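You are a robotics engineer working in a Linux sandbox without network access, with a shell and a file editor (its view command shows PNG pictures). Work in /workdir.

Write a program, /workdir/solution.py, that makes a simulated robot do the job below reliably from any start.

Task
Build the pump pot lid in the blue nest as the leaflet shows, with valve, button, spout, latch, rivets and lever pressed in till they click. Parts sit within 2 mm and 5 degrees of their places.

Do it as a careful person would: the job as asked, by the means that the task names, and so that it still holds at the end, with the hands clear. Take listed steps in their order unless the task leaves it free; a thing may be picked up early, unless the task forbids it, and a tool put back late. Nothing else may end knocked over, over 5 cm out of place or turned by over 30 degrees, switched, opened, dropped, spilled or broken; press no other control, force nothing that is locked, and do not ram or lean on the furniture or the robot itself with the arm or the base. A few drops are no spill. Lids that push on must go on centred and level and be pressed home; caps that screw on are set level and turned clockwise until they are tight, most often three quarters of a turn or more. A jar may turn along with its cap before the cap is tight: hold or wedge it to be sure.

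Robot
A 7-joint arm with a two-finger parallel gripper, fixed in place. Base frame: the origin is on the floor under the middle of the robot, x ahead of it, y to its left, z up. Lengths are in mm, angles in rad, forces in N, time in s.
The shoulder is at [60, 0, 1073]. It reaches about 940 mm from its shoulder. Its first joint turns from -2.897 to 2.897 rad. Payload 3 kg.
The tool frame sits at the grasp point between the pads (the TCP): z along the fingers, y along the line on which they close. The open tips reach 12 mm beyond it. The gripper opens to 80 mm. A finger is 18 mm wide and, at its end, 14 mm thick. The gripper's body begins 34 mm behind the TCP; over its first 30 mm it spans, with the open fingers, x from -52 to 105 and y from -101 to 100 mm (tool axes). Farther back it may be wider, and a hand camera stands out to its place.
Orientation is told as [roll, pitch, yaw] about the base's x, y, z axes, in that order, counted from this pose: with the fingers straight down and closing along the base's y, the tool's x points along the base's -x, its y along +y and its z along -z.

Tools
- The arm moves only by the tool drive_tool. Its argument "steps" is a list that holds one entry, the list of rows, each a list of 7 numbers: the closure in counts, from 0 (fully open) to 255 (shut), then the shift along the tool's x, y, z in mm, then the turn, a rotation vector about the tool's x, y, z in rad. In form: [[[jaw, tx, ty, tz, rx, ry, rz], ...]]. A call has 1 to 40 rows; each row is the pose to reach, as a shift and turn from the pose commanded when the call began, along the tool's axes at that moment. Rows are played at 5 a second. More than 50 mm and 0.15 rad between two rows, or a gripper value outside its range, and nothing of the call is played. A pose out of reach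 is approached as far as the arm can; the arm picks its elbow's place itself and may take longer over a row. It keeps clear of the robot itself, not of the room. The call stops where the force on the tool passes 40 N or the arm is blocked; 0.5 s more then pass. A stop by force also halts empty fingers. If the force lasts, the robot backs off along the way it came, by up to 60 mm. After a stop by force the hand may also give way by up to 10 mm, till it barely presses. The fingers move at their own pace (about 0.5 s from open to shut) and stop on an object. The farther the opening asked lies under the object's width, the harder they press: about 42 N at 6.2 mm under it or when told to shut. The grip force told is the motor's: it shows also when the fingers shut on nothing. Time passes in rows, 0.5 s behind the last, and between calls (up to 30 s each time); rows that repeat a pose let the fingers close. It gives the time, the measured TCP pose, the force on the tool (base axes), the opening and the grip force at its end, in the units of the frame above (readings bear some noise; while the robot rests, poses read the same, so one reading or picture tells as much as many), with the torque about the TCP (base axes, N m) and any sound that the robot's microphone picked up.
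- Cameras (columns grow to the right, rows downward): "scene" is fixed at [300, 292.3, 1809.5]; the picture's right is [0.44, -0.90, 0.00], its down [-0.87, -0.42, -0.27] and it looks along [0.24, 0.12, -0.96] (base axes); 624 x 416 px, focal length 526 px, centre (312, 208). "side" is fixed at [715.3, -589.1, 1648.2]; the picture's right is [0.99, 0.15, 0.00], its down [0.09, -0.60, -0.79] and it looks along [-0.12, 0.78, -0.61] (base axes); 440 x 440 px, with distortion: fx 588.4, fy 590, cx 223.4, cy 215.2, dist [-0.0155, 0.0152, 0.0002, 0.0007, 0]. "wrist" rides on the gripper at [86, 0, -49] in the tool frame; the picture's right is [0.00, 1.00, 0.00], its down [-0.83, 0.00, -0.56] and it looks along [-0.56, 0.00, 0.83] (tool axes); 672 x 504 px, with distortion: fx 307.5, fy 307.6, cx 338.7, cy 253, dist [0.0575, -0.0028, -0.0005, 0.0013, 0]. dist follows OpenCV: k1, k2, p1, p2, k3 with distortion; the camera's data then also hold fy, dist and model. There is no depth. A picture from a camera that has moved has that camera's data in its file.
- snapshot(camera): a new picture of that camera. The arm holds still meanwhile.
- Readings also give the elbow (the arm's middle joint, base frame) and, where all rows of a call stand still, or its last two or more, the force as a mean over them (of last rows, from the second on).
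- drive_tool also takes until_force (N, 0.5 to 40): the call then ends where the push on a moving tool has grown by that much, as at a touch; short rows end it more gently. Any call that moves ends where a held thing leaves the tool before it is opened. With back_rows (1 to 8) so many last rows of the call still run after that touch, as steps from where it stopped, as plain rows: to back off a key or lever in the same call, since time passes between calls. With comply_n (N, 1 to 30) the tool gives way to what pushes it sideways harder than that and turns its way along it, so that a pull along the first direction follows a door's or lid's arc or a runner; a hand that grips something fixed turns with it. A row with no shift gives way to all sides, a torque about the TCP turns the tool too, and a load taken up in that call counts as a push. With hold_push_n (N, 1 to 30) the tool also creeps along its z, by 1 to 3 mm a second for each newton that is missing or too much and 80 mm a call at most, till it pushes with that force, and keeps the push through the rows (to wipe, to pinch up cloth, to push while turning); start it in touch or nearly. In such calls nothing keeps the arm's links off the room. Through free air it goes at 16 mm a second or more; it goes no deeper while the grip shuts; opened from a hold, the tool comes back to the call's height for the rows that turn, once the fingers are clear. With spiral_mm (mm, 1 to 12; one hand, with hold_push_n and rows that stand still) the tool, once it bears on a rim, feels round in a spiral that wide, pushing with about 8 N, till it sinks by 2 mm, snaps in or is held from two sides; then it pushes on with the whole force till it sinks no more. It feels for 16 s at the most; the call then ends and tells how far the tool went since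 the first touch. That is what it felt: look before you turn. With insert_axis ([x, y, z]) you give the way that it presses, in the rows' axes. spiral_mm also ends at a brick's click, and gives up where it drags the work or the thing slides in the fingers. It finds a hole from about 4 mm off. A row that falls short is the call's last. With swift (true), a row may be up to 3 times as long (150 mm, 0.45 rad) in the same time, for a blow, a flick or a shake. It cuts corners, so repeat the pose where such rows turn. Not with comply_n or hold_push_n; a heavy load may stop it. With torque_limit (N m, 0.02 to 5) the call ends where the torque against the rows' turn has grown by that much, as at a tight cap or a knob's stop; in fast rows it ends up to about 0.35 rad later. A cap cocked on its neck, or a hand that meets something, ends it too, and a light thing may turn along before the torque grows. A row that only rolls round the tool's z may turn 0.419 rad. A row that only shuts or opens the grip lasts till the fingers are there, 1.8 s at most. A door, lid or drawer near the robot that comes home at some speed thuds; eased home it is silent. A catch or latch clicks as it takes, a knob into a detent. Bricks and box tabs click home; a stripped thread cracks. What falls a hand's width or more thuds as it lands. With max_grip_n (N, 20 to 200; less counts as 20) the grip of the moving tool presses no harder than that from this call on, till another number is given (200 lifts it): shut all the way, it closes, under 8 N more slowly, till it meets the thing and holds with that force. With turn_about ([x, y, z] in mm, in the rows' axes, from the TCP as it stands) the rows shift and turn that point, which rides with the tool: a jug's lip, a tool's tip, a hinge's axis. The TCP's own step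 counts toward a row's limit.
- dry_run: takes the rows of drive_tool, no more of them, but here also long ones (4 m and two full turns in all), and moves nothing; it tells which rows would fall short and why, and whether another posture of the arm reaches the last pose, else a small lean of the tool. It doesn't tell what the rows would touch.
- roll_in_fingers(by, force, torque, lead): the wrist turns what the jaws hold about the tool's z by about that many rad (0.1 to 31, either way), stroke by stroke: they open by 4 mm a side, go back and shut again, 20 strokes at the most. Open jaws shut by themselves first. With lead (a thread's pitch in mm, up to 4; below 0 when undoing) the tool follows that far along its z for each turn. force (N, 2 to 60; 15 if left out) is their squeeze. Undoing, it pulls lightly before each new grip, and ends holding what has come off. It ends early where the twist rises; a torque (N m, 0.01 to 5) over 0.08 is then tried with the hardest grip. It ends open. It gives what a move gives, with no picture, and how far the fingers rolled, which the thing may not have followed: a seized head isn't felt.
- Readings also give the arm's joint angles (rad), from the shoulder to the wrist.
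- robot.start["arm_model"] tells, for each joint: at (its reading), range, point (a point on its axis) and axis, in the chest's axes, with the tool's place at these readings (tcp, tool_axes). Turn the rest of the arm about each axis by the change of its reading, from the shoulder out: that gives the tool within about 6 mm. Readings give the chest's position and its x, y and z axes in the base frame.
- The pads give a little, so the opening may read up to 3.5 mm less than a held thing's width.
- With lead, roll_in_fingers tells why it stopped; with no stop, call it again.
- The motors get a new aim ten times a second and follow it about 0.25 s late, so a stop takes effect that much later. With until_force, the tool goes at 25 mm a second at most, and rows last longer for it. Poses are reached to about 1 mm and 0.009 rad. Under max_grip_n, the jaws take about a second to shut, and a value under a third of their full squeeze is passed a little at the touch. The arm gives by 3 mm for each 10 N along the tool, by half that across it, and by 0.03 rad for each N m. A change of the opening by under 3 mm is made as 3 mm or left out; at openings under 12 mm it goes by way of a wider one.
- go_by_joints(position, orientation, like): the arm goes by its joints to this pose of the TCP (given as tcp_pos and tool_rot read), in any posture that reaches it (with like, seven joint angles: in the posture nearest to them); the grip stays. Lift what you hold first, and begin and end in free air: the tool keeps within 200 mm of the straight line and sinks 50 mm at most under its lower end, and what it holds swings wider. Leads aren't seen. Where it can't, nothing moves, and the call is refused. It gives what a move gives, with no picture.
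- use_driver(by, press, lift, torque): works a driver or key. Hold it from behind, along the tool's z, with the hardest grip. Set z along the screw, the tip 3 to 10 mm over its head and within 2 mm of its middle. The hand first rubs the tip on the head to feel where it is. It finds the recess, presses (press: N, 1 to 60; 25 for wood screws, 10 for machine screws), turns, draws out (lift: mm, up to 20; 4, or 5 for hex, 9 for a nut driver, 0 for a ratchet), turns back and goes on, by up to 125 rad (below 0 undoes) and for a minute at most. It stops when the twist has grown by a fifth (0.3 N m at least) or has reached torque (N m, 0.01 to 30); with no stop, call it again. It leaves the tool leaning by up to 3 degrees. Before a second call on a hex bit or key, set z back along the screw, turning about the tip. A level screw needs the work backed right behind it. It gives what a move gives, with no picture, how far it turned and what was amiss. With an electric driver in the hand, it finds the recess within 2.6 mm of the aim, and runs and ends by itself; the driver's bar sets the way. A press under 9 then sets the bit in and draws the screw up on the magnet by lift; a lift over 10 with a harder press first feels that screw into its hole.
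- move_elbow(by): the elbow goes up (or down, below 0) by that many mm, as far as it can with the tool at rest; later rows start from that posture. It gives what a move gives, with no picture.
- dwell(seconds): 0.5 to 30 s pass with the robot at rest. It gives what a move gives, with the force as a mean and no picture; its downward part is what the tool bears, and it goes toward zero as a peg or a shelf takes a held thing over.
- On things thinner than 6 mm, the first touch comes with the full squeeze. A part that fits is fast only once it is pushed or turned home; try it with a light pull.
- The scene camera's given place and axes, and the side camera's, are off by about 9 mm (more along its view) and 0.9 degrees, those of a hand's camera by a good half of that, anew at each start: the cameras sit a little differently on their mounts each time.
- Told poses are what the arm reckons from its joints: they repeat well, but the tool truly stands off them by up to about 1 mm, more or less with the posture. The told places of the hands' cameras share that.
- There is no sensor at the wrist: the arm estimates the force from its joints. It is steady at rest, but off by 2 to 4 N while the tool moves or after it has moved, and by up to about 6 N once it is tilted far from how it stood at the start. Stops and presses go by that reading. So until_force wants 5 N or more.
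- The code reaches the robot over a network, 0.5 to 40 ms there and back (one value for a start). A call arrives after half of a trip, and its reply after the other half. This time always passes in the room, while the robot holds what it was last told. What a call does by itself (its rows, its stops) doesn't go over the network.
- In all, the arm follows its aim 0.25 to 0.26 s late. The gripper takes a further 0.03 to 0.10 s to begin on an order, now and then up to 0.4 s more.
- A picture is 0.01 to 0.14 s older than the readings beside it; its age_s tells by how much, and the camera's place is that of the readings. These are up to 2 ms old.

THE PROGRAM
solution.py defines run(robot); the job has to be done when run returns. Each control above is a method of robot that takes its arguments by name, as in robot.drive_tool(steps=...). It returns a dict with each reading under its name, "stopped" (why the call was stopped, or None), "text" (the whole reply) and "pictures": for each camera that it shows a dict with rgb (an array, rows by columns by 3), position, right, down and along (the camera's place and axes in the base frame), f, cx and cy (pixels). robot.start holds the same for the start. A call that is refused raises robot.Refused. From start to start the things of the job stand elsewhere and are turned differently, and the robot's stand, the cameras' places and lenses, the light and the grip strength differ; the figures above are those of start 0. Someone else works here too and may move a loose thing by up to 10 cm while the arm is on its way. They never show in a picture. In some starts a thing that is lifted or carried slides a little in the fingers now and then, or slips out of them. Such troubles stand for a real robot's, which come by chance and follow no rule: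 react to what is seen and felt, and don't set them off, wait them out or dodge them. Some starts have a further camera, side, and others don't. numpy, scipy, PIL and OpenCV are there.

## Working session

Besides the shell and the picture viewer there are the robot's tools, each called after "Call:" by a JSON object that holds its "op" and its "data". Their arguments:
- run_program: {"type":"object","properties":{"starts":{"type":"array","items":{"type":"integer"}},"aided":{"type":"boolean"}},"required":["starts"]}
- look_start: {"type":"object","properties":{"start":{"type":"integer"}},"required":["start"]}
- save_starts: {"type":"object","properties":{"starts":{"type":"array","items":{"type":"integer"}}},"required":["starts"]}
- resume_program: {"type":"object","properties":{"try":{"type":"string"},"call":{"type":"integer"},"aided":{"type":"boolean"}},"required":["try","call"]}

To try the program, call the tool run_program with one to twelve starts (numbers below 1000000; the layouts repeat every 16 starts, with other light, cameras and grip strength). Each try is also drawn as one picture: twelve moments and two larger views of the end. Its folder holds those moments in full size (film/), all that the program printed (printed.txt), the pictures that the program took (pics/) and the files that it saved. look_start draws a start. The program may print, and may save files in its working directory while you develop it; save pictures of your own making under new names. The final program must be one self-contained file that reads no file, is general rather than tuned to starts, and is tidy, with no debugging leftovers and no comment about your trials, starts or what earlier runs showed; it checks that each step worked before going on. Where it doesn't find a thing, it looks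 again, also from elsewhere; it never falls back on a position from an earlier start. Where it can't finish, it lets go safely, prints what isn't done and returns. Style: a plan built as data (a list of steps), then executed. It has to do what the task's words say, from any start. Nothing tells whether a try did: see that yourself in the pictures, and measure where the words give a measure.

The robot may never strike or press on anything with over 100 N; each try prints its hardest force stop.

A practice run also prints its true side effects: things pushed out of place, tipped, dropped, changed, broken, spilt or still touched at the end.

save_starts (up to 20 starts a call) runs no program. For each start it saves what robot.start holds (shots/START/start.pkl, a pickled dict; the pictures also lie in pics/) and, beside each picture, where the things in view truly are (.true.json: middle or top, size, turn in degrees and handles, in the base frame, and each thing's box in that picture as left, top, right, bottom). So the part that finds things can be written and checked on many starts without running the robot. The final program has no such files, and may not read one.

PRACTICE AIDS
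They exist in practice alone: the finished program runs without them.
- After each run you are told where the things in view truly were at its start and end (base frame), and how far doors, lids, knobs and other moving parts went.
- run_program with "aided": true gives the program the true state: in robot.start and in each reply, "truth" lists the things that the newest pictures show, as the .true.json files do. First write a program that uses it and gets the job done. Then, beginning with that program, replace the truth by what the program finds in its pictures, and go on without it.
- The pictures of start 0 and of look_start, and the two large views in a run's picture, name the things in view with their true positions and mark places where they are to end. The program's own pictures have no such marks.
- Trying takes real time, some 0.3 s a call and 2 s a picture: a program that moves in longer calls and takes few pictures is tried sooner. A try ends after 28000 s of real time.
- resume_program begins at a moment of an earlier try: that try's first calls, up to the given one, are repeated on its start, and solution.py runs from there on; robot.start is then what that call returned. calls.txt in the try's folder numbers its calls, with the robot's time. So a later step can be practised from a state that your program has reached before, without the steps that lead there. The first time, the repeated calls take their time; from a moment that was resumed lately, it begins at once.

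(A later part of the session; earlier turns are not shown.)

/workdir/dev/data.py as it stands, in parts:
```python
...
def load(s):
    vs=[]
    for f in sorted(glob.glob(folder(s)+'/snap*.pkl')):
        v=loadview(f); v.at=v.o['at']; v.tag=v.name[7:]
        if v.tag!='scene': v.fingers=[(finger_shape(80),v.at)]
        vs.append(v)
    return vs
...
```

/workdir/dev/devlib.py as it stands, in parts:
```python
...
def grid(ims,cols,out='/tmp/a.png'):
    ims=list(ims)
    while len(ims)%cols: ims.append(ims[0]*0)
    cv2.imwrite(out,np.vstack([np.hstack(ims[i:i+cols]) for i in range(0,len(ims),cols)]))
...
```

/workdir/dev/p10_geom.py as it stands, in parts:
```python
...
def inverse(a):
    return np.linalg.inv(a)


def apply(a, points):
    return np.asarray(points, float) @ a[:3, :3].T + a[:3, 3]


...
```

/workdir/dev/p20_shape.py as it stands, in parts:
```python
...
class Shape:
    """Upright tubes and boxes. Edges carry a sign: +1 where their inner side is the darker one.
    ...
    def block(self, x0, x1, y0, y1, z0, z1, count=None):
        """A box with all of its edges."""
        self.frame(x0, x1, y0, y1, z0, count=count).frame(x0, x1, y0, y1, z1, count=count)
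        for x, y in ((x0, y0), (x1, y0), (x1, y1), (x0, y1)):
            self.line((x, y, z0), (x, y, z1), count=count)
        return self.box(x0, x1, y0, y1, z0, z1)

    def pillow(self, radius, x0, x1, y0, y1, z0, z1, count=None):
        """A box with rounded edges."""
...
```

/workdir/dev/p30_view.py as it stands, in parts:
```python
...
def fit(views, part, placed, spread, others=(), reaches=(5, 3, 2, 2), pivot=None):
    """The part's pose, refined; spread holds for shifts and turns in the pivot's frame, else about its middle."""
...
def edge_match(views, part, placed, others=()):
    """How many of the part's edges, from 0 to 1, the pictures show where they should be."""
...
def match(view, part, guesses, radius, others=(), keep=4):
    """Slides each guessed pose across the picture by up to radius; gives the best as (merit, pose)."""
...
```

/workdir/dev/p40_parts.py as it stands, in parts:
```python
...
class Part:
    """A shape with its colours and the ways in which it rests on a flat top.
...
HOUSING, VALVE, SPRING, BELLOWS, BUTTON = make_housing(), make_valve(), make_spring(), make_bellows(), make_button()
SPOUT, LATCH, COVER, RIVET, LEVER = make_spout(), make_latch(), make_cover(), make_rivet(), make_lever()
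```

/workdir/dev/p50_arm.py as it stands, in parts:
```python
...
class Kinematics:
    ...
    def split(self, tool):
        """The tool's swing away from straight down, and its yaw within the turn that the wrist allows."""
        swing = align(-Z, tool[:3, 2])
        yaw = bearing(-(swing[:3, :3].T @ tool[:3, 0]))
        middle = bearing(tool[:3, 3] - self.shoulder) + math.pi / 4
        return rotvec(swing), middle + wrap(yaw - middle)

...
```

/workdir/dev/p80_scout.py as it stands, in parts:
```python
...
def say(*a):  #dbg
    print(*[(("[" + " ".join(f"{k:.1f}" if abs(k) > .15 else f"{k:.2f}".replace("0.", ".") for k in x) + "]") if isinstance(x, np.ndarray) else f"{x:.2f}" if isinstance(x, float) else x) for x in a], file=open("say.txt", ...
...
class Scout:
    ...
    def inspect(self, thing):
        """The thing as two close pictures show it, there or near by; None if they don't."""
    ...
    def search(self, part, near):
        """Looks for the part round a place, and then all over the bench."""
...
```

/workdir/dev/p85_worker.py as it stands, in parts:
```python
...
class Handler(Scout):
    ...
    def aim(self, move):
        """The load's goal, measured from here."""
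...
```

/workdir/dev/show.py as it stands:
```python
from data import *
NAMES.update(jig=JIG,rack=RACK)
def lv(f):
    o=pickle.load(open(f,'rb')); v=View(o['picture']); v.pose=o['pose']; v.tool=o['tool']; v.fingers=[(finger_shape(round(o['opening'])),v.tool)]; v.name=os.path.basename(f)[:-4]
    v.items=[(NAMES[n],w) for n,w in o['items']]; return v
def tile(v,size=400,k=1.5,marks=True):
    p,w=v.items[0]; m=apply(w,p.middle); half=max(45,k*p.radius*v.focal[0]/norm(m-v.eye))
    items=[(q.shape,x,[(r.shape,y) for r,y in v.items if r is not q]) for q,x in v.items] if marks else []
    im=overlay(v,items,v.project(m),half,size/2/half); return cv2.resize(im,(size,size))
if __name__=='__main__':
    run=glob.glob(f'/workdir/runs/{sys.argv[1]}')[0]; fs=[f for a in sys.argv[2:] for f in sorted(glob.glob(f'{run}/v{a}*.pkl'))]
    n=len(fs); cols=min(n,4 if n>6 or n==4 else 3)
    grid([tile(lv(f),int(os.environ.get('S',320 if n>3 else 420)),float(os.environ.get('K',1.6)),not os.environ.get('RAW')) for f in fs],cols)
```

View /workdir/runs/019_start8/film.png

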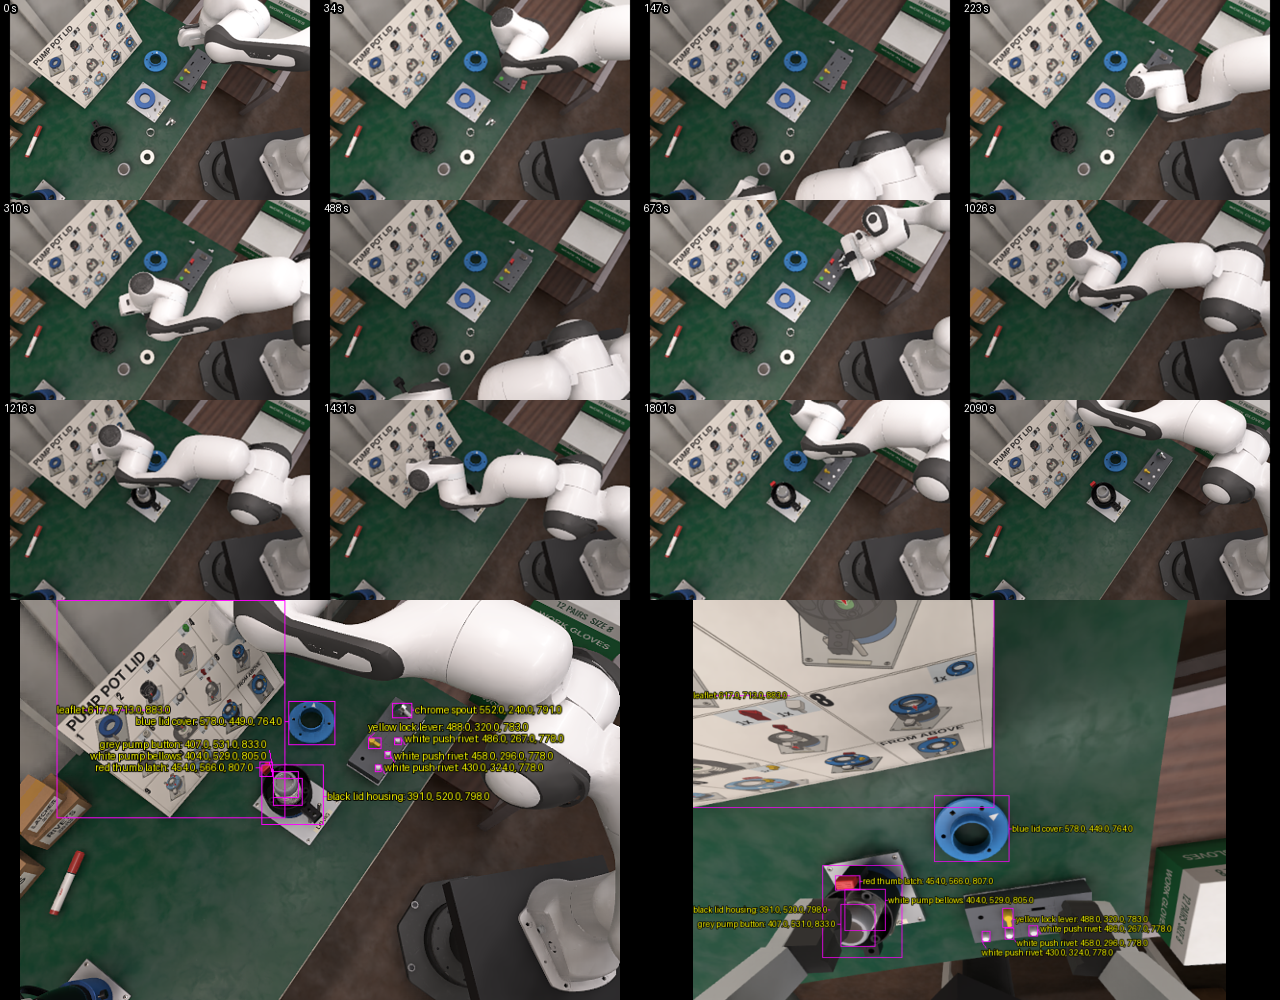

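```bash
cd /workdir/runs; python3 - <<'E'
import glob,re,collections
S=collections.defaultdict(list)
for f in sorted(glob.glob('01[579]_*/say.txt')):
    cur=None
    for l in open(f):
        w=l.split()
        if w[0]=='move': cur=(w[1],w[-1])
        if w[0]=='down' and cur[1]!='ASIDE':
            v=[float(x) for x in re.search(r'\[(.*?)\]',l).group(1).split()]; S[cur].append((f[:3]+f[9:-8],'d',v))
        if w[0]=='FEEL':
            v=[float(x) for x in re.search(r'\[(.*?)\]',l).group(1).split()]; S[cur].append((f[:3]+f[9:-8],'F',v))
for k,v in S.items():
    d=[x for x in v if x[1]=='d']
    import numpy as np
    A=np.array([x[2] for x in d]); print(k,len(d),'rms xy',np.sqrt((A[:,:2]**2).mean(0)).round(2),'feels',len(v)-len(d))
    for i,x in enumerate(v):
        if x[1]=='F' or (k[1]!='RACK' and x[2][2]>6.5 and x[0]!='0198'): print('     ',x)
E
cd /workdir/dev; python3 show.py 019_start8 115 116 117 118 152 153 181 182
```

```text
('spout', 'RACK') 18 rms xy [0.51 0.51] feels 5
      ('0152', 'F', [-0.8, 1.0, 5.6])
      ('0154', 'F', [-0.5, 2.4, 5.1])
      ('0175', 'F', [1.4, -0.7, 2.5])
      ('0197', 'F', [-0.6, 1.4, 3.6])
      ('0198', 'F', [-0.1, 2.0, 5.0])
('latch', 'RACK') 20 rms xy [0.45 0.4 ] feels 3
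      ('01512', 'F', [1.3, 1.3, -0.7])
      ('0152', 'F', [4.8, 6.3, 2.5])
      ('01913', 'F', [0.7, -1.3, 0.5])
('rivet', 'RACK') 57 rms xy [0.4  0.56] feels 10
      ('01510', 'F', [2.1, -2.5, 3.1])
      ('01510', 'F', [1.3, 3.2, 1.2])
      ('01511', 'F', [-0.6, 1.5, 5.2])
      ('0171', 'F', [1.8, 1.8, 0.6])
      ('01711', 'F', [0.5, -1.2, 4.8])
      ('01711', 'F', [-0.6, 1.9, 5.9])
      ('01913', 'F', [1.9, 1.4, 6.5])
      ('01915', 'F', [-0.9, 2.7, 5.7])
      ('0198', 'F', [1.9, -1.9, 4.8])
      ('0198', 'F', [-1.0, 2.5, 5.3])
('housing', 'JIG') 17 rms xy [0.3  0.48] feels 0
('valve', 'HOUSING') 16 rms xy [0.5  0.54] feels 0
('spring', 'HOUSING') 16 rms xy [0.41 0.35] feels 0
('bellows', 'HOUSING') 16 rms xy [0.39 0.59] feels 0
('button', 'HOUSING') 16 rms xy [0.44 0.41] feels 0
('latch', 'HOUSING') 19 rms xy [0.51 0.65] feels 6
      ('01714', 'd', [0.7, 0.09, 21.5])
      ('01714', 'F', [1.9, -0.2, 19.8])
      ('01714', 'd', [0.6, 1.1, 22.4])
      ('01714', 'F', [3.4, 7.2, 13.1])
      ('01714', 'd', [0.6, 0.5, 18.8])
      ('01714', 'F', [2.0, 2.6, -0.8])
      ('0197', 'd', [0.4, 0.3, 20.4])
      ('0197', 'F', [5.0, 1.2, -0.08])
      ('0198', 'F', [-4.2, 0.3, 21.1])
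      ('0198', 'F', [8.9, 8.5, -3.8])
('spout', 'HOUSING') 21 rms xy [0.64 0.48] feels 0
('cover', 'HOUSING') 23 rms xy [0.53 0.38] feels 2
      ('0170', 'F', [-0.6, 0.5, -0.2])
      ('0197', 'F', [-1.7, 0.4, 0.04])
('rivet', 'COVER') 42 rms xy [0.36 0.36] feels 0
('lever', 'COVER') 14 rms xy [0.35 0.32] feels 0
```

View /tmp/a.png

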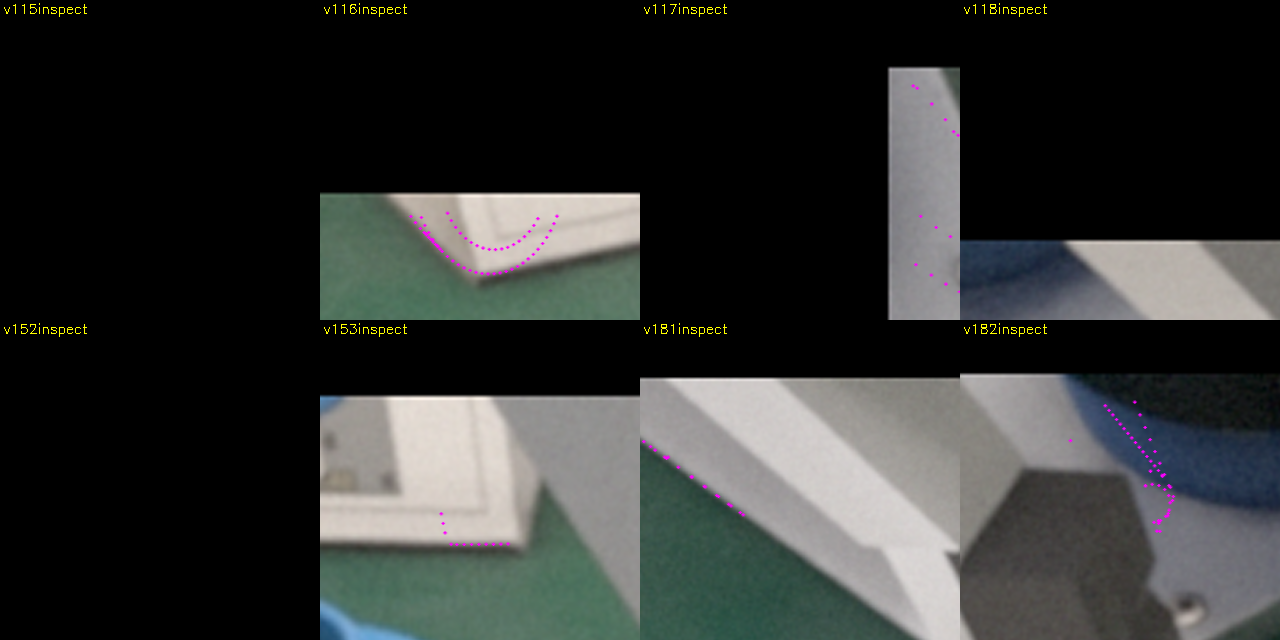

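```bash
cd /workdir/runs; for r in 01[579]_*; do awk -v r=$r '/move latch.*HOUSING/{f=1} f&&/^ (load|down|FEEL|SEATED|pressed|grip)/{print r, $0} /SEATED latch|inspect spout/{f=0}' $r/say.txt | cut -c1-130 | grep -E "load|down" | sed 's/err.*//; s/\[.stopped.*//' | paste -sd' ' | sed "s/ $r//g" | cut -c1-230; done; cd /workdir/dev; K=1.3 S=420 python3 show.py 019_start8 137 138 139; cp /tmp/a.png /tmp/b.png; RAW=1 K=1.3 S=420 python3 show.py 019_start8 137 138 139; python3 -c "
import cv2,numpy as np; cv2.imwrite('/tmp/a.png',np.vstack([cv2.imread('/tmp/b.png'),cv2.imread('/tmp/a.png')]))"
```

```text
015_start10  load 178 0.73 [.08 0.3 -.08] [.01 .03 .00]   down [0.2 0.6 1.5] [1.8 -1.0 5.1] []

015_start12  load 114 0.81 [0.5 0.4 -0.4] [-.00 .07 -.00]   load 115 0.88 [-0.2 -.09 -0.2] [.00 .00 .00]   down [0.2 0.5 0.8] [0.4 0.2 5.4] []

015_start2  load 94 0.82 [-0.4 -0.2 0.3] [.01 .02 .00]   down [0.9 0.2 1.2] [-1.3 -0.3 3.9] []
015_start4  load 90 0.89 [-0.4 -0.4 .06] [.01 -.05 -.00]   load 91 0.89 [-.05 -.07 -.06] [.00 .00 -.00]   down [0.2 0.5 1.3] [-0.9 -1.4 5.2] []
017_start0  load 91 0.90 [-0.5 0.2 .01] [.05 -.01 -.00]   load 92 0.90 [-.04 -.13 -.07] [.01 .00 -.00]   down [0.2 .08 1.1] [-0.9 -.10 2.7] []
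017_start1  load 110 0.79 [-0.3 -0.3 .04] [-.01 -.04 .00]   down [0.5 1.1 1.4] [2.6 -0.3 6.0] []
017_start11  load 102 0.84 [-.11 .03 .02] [.03 .01 -.00]   down [0.4 0.3 1.5] [-1.0 -2.5 5.0] []
017_start14  load 100 0.86 [0.2 -0.7 0.5] [-.04 .02 -.00]   down [0.7 .09 21.5] [-0.5 -2.6 4.1]   load 101 0.81 [0.4 1.0 -1.1] [.03 .03 .00]   load 102 0.88 [-.10 -.03 -0.2] [.00 -.00 -.00]   down [0.6 1.1 22.4] [-0.2 -0.6 0.9]   
017_start3  load 97 0.87 [-1.3 -0.7 0.6] [.04 -.10 -.00]   load 98 0.81 [-.08 -0.2 -.09] [.00 -.00 -.00]   down [0.8 0.5 1.3] [-1.0 -0.3 6.8] []
017_start5  load 92 0.81 [-0.7 -0.7 0.6] [-.00 -.07 -.00]   load 93 0.81 [-.07 -.05 -.05] [-.00 .00 .00]   down [0.2 0.3 0.9] [-0.4 2.3 3.3] []
019_start13  load 96 0.90 [-0.6 .10 .08] [-.00 -.07 .00]   load 97 0.89 [-.05 .04 -.07] [-.00 -.00 .00]   down [0.6 -0.4 1.0] [-2.5 -0.2 4.7] []
019_start15  load 93 0.88 [-0.2 -0.2 -0.3] [-.00 -.03 -.00]   down [-0.5 0.4 1.4] [-0.4 -1.0 5.7] []
019_start6  load 92 0.92 [-0.4 -0.7 0.5] [-.00 -.06 -.00]   load 93 0.89 [-.01 -.03 -.03] [.00 .00 -.00]   down [.03 0.5 0.8] [-0.9 -1.2 5.0] []
019_start7  load 96 0.79 [-.04 -.01 -0.9] [-.00 .01 -.00]   down [0.4 0.3 20.4] [1.1 0.5 0.4] 
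019_start8  load 137 0.80 [0.3 0.3 -0.5] [.00 -.02 -.00]   down [-0.3 1.1 20.9] [0.3 .10 2.2]   load 138 0.79 [.04 .02 -.03] [.00 .01 -.00]   load 139 0.81 [.12 .11 -.10] [.00 -.01 .00]   down [0.9 1.3 19.6] [1.8 0.6 1.5] 
019_start9  load 100 0.81 [1.0 0.5 0.3] [.05 -.07 -.00]   load 101 0.80 [-.05 -.03 .01] [-.00 -.00 .00]   down [.08 0.6 0.5] [-2.6 0.2 6.6] []
```

View /tmp/a.png

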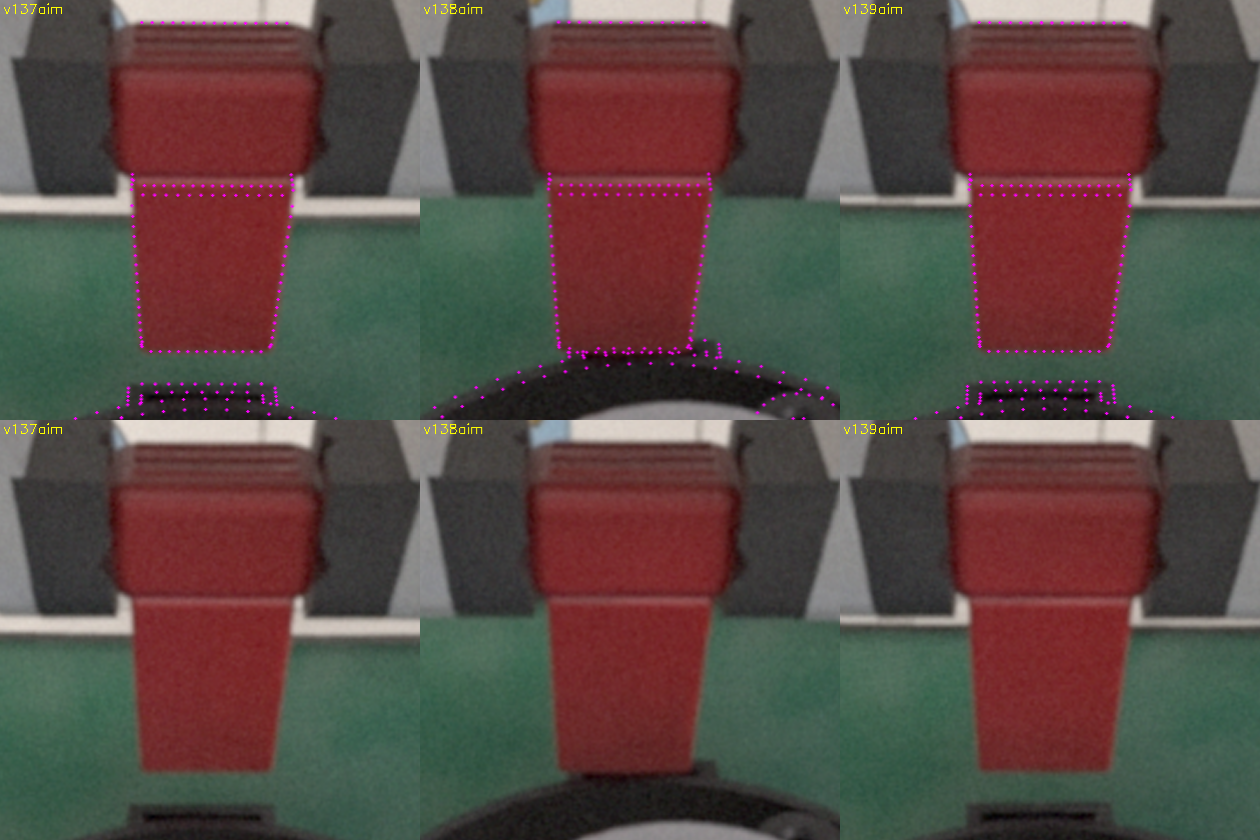

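```bash
cd /workdir/runs; python3 - <<'E'
import re
for r,k in (('019_start8',2),('019_start7',2),('019_start6',2),('017_start1',2)):
    L=open(r+'/log.txt').read().split('\n')
    idx=[i for i,l in enumerate(L) if 'snap' in l]
    i=idx[k]
    print(r)
    for l in L[i-(22 if r.endswith('8') else 12):i+1]:
        m=re.match(r'(\S+) (\[.*?\]) (\[.*?\]) (\S+) (\[.*?\]) (.*)',l); print('  ',m[1],m[2],m[3],m[6][:50])
E
```

```text
019_start8
   974.9 [442.8 572.6 860.8] [1.7, 0.9, 0.1] []
   975.6 [442.9 572.5 860.8] [1.7, 0.9, 0.1] []
   976.6 [441.3 573.  853.1] [1.4, 1.0, 0.8] []
   977.5 [441.5 572.9 848.2] [1.3, 0.6, 1.0] []
   979.0 [442.  573.5 845.3] [0.3, 0.1, 2.2] ['stopped in row 5: touch']
   996.1 [438.1 572.7 845.5] [11.3, 0.3, 9.5] ['the tool went since the first touch: [-4.0, -0.3
   997.3 [436.2 572.4 855.1] [1.5, 1.9, 0.0] []
   998.1 [437.  572.3 876.6] [1.7, 0.6, -0.9] []
   998.8 [436.7 572.7 870. ] [1.1, 0.7, 0.6] []
   1000.0 [436.7 572.4 855. ] [1.0, 0.5, 2.0] []
   1000.7 [436.8 572.5 855.4] [0.9, 0.6, 1.9] []
   1001.6 [436.9 572.9 875.5] [0.8, 1.2, -1.3] []
   1002.3 [442.3 572.8 875.9] [0.4, 0.8, -0.6] []
   1003.5 [442.4 572.  861.6] [1.4, 1.0, 1.2] []
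   1004.2 [442.2 572.1 861.6] [1.2, 1.0, 1.0] []
   1005.3 [442.1 573.2 853.8] [0.7, 1.4, 0.4] []
   1006.2 [442.1 572.9 848.7] [1.3, 0.6, 1.3] []
   1007.8 [443.1 573.6 844.3] [1.8, 0.6, 1.5] ['stopped in row 5: touch']
   1026.1 [451.1 580.8 820.9] [-8.0, -3.1, 6.5] ['the tool went since the first touch: [7.7, 7.4, 
   1027.1 [452.5 581.7 819.6] [-5.0, -2.1, 10.6] []
   1028.0 [454.7 583.1 817.6] [-1.4, 0.5, 16.3] []
   1029.1 [456.4 584.8 815.2] [1.5, 4.8, 20.3] []
   1030.3 [458.  586.4 811.6] [4.6, 8.6, 24.1] ['heard: snap']
019_start7
   678.6 [494.8 256.6 800.5] [2.7, 1.4, 1.9] []
   680.3 [494.9 256.8 830.2] [2.0, 1.2, -1.5] []
   681.3 [495.1 256.2 875.8] [2.4, 0.8, -1.1] []
   683.6 [409.8 536.1 876.6] [3.3, 1.4, 0.2] []
   685.5 [408.5 538.1 862. ] [1.7, 0.8, 0.9] []
   686.2 [408.5 537.9 861.9] [1.9, 0.7, 1.1] []
   687.2 [407.4 535.5 854.2] [1.5, 0.5, 1.5] []
   688.1 [407.6 535.7 850.3] [0.3, 1.6, 1.4] []
   689.8 [408.2 536.5 846.5] [1.1, 0.5, 0.4] ['stopped in row 6: touch']
   708.9 [412.8 537.4 826. ] [-1.7, 3.6, 7.6] ['the tool went since the first touch: [4.2, 1.5, 
   709.8 [413.1 537.7 825.6] [-2.5, 3.6, 15.7] []
   710.8 [414.9 539.1 824. ] [0.5, 4.0, 20.2] []
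   711.7 [416.3 540.7 821.2] [3.5, 6.3, 22.6] ['heard: snap']
019_start6
   676.4 [482.1 536.3 877.7] [1.3, -0.6, 3.7] []
   677.5 [479.8 535.8 862. ] [-0.1, -0.1, 3.8] []
   678.2 [480.1 535.9 862.3] [0.1, -0.1, 3.5] []
   679.2 [479.7 535.2 877.1] [-1.7, -0.6, 1.6] []
   679.9 [480.5 535.5 876.8] [0.0, -0.4, 2.3] []
   681.0 [480.8 535.9 862.9] [-0.8, -0.3, 3.0] []
   681.7 [480.7 535.8 863. ] [-0.9, -0.4, 3.1] []
   682.8 [480.1 536.3 855.2] [0.0, -1.9, 1.7] []
   683.7 [479.9 536.5 850.1] [-0.1, -2.1, 1.8] []
   686.4 [480.3 536.5 826.7] [-0.9, -1.2, 5.0] []
   687.3 [480.7 537.5 826. ] [-1.0, -1.8, 11.5] []
   688.3 [481.8 537.8 825.1] [-0.3, -0.1, 17.6] []
   689.2 [483.1 539.1 823.2] [2.5, 0.2, 22.3] ['heard: snap']
017_start1
   898.4 [555.4 388.2 809.1] [0.3, -0.9, 2.3] []
   899.7 [555.3 388.  800.6] [-0.4, -0.9, 1.7] []
   900.6 [555.2 388.3 800.7] [-0.8, 0.0, 1.7] []
   902.4 [555.6 388.2 831.1] [2.5, -4.0, 0.1] []
   903.6 [555.3 388.6 876.6] [1.0, -1.1, 1.1] []
   908.0 [478.1 677.4 876.3] [0.9, -1.9, 1.0] []
   909.1 [478.4 678.  862.5] [2.0, -2.5, 3.1] []
   909.8 [478.4 678.1 862.8] [1.9, -2.5, 3.1] []
   911.0 [479.7 677.8 854.4] [1.8, 0.2, 3.8] []
   911.9 [479.7 678.2 849.5] [2.2, 0.3, 2.4] []
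   914.7 [480.4 678.8 826.9] [2.6, -0.3, 6.0] []
   915.6 [480.7 679.3 826.5] [3.5, 0.3, 11.8] []
   916.6 [481.4 680.  824.8] [3.9, -1.6, 15.4] ['heard: snap']
```

```bash
cd /workdir/dev; grep -h "inspect latch" ../runs/019_start{6,7,9,13}/say.txt | cut -c1-60; cat > t4.py <<'E'
from show import *
ims=[]
for r in ('019_start6','019_start7'):
    run='/workdir/runs/'+r
    n=[int(l.split()[2]) for l in open(run+'/say.txt') if l.startswith('inspect latch')]
    a=[f for f in sorted(glob.glob(run+'/v*aim.pkl')) if pickle.load(open(f,'rb'))['items'][0][0]=='latch']
    fs=[glob.glob(f'{run}/v{k:03d}inspect.pkl')[0] for k in (n[0],n[-1])]+a[-2:]
    ims+=[tile(lv(f),320,1.0) for f in fs]+[tile(lv(f),320,1.0,False) for f in fs]
grid(ims,4)
E
python3 t4.py
```

```text
inspect latch 19 [0.88] [-0.3 .07 .14] err [1.2 -0.2 .10]
inspect latch 23 [0.85] [.04 0.5 .03] err [1.1 -.10 .10]
inspect latch 27 [0.88] [-0.5 -0.4 0.2] err [0.3 -0.5 -.10]
inspect latch 89 [0.84] [-.00 -.01 -0.2] err [0.2 -0.5 -0.3]
inspect latch 20 [0.91] [0.2 -.09 0.2] err [-0.6 -1.2 -0.3]
inspect latch 24 [0.74] [0.2 0.8 .05] err [-1.2 0.4 -0.7]
inspect latch 93 [0.85] [0.6 .01 0.8] err [-.10 -.00 .10]
inspect latch 19 [0.87] [-0.3 0.2 0.4] err [-1.1 0.2 1.0]
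inspect latch 23 [0.82] [-0.8 -0.8 0.3] err [-2.3 0.4 0.6]
inspect latch 97 [0.84] [-0.2 .06 -0.4] err [-2.5 0.4 .10]
inspect latch 26 [0.84] [-0.4 .03 0.4] err [0.4 -1.0 -0.5]
inspect latch 30 [0.82] [-0.7 0.4 0.2] err [-0.6 -0.4 -0.8]
inspect latch 93 [0.77] [-.02 .03 0.3] err [-0.6 -0.4 -0.5]
```

View /tmp/a.png

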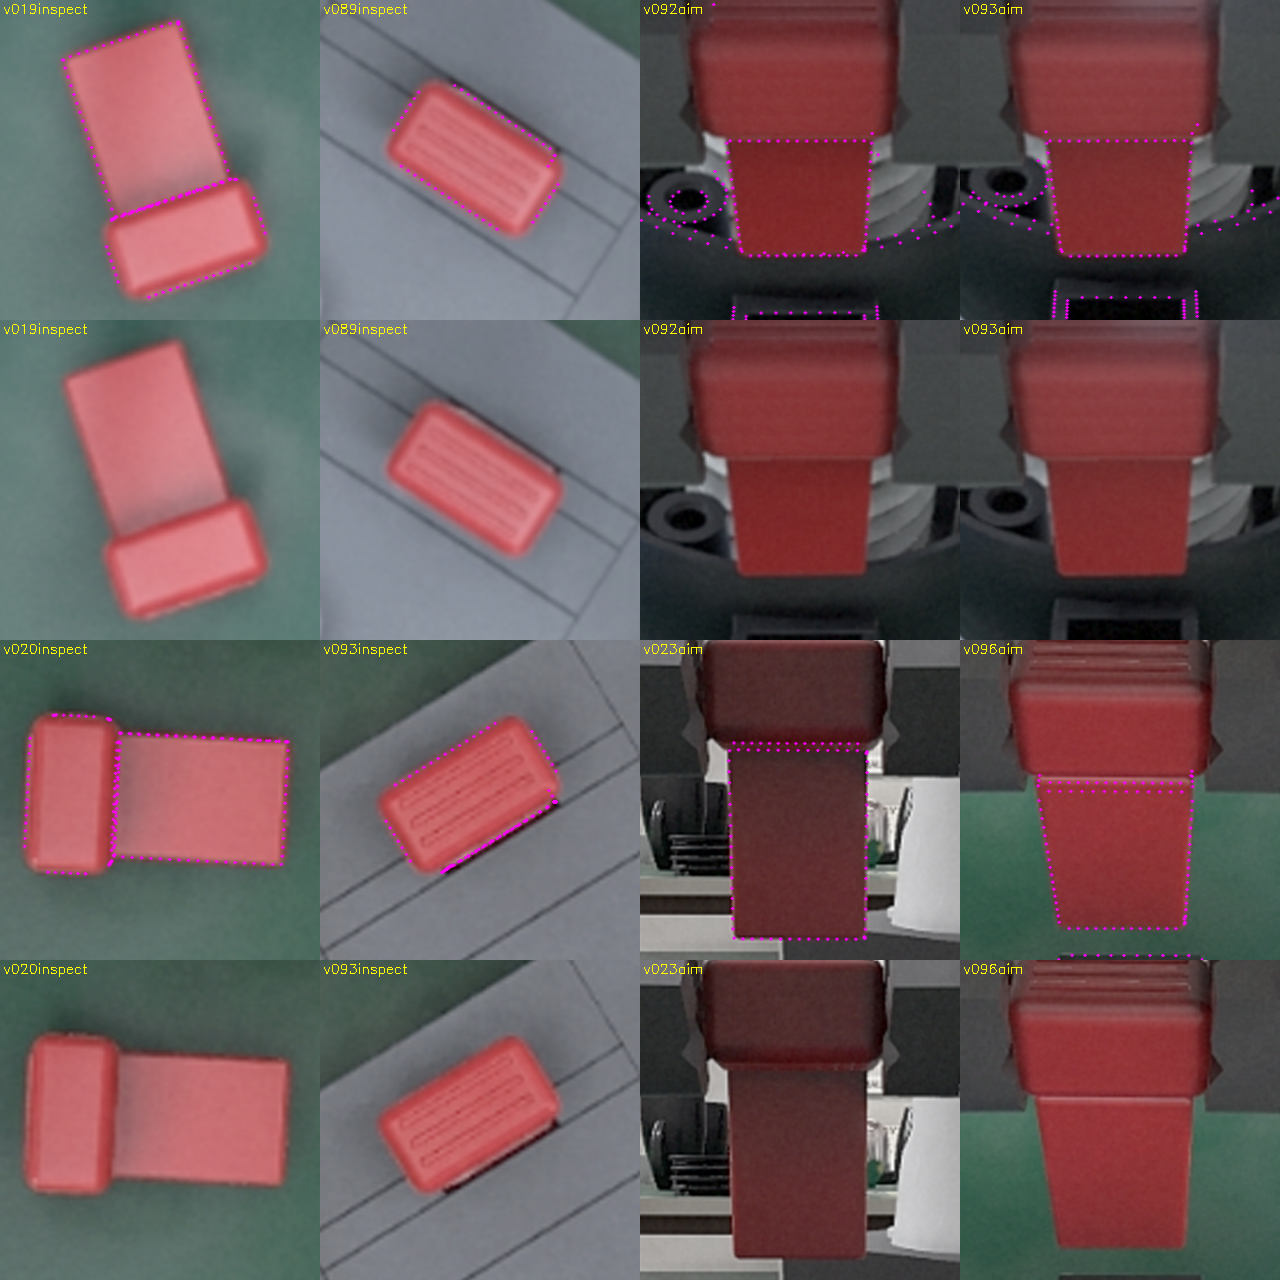

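```bash
cd /workdir/dev; cat > t4.py <<'E'
from show import *
def mk(top,y0=-2.5):
    shape = Shape().block(-9.8, 9.8, -2.5, 2.5, -26.8, top).pillow(2.6, -12, 12, y0, 11.4, 0, 13.2)
    return Part("latch", shape, LATCH.paint)
P={t:mk(t) for t in (0,.6,1.0,1.4,1.8)}
for run in sorted(glob.glob('/workdir/runs/01[579]_*')):
    a=[v for v in map(lv,sorted(glob.glob(run+'/v*aim.pkl'))) if v.items[0][0] is LATCH and v.items[-1][0] is HOUSING]
    if not a: continue
    v=a[0]; w=v.items[0][1]; h=inverse(v.tool)@w
    out=[]
    for t,p in P.items():
        s=fit([v],p,w,(0.4, 0.3, 0.4, 0.03, 0.04, 0.01),(),(3,2,2),v.tool); d=apply(inverse(v.tool)@s,(0,0,-26.8))-apply(h,(0,0,-26.8))
        out.append(f'{edge_match([v],p,s):.2f} {d[0]:+.1f} {d[2]:+.1f}')
    print(run[-11:],'flush' if h[0,1]<-.5 else 'head ' if h[0,1]>.5 else 'side ',' | '.join(out))
E
python3 t4.py
```

```text
015_start10 head  0.74 +0.0 +0.0 | 0.75 +0.1 +0.0 | 0.75 +0.1 +0.0 | 0.74 +0.1 +0.0 | 0.76 +0.1 +0.0
015_start12 head  0.82 +0.0 +0.0 | 0.80 +0.0 +0.0 | 0.80 +0.0 +0.0 | 0.82 +0.0 +0.0 | 0.81 -0.0 +0.0
/015_start2 flush 0.74 +0.7 -0.7 | 0.80 +0.6 -0.5 | 0.89 +0.2 -0.1 | 0.78 +0.3 -0.2 | 0.87 +0.2 -0.1
/015_start4 head  0.91 -0.1 +0.1 | 0.92 -0.1 +0.1 | 0.92 -0.1 +0.1 | 0.91 -0.1 +0.1 | 0.91 -0.1 +0.1
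/017_start0 head  0.91 -0.1 +0.1 | 0.91 -0.1 +0.1 | 0.91 -0.1 +0.1 | 0.91 -0.1 +0.1 | 0.91 -0.1 +0.1
/017_start1 head  0.80 -0.1 +0.1 | 0.82 -0.2 +0.1 | 0.81 -0.1 +0.1 | 0.81 -0.1 +0.1 | 0.82 -0.1 +0.1
017_start11 head  0.86 -0.1 +0.1 | 0.87 -0.1 +0.1 | 0.87 -0.1 +0.1 | 0.87 -0.1 +0.1 | 0.86 -0.1 +0.1
017_start14 head  0.87 -0.0 +0.1 | 0.88 -0.0 +0.1 | 0.87 -0.0 +0.1 | 0.87 -0.0 +0.1 | 0.88 -0.0 +0.1
/017_start3 head  0.88 -0.3 +0.1 | 0.86 -0.3 +0.1 | 0.86 -0.3 +0.1 | 0.88 -0.3 +0.1 | 0.87 -0.3 +0.1
/017_start5 head  0.82 -0.1 +0.1 | 0.83 -0.1 +0.1 | 0.82 -0.1 +0.1 | 0.82 -0.1 +0.1 | 0.84 -0.1 +0.1
019_start13 head  0.91 -0.0 +0.0 | 0.90 -0.0 +0.0 | 0.90 -0.0 +0.0 | 0.89 -0.0 +0.0 | 0.90 -0.0 +0.0
019_start15 head  0.88 -0.2 +0.1 | 0.88 -0.2 +0.1 | 0.88 -0.2 +0.0 | 0.89 -0.2 +0.1 | 0.89 -0.2 +0.1
/019_start6 head  0.94 -0.0 +0.1 | 0.94 -0.0 +0.1 | 0.94 -0.0 +0.1 | 0.94 -0.0 +0.1 | 0.93 -0.0 +0.1
/019_start7 flush 0.79 +0.1 -0.1 | 0.78 +0.6 -0.7 | 0.85 +0.2 -0.1 | 0.88 +0.1 -0.1 | 0.82 +0.3 -0.1
/019_start8 flush 0.80 -0.1 +0.1 | 0.82 -0.1 +0.1 | 0.90 -0.1 +0.1 | 0.91 -0.2 +0.1 | 0.83 -0.1 +0.1
/019_start9 flush 0.82 +0.0 -0.0 | 0.78 +0.4 -0.3 | 0.88 +0.0 +0.0 | 0.91 +0.0 -0.0 | 0.88 +0.0 +0.0
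```

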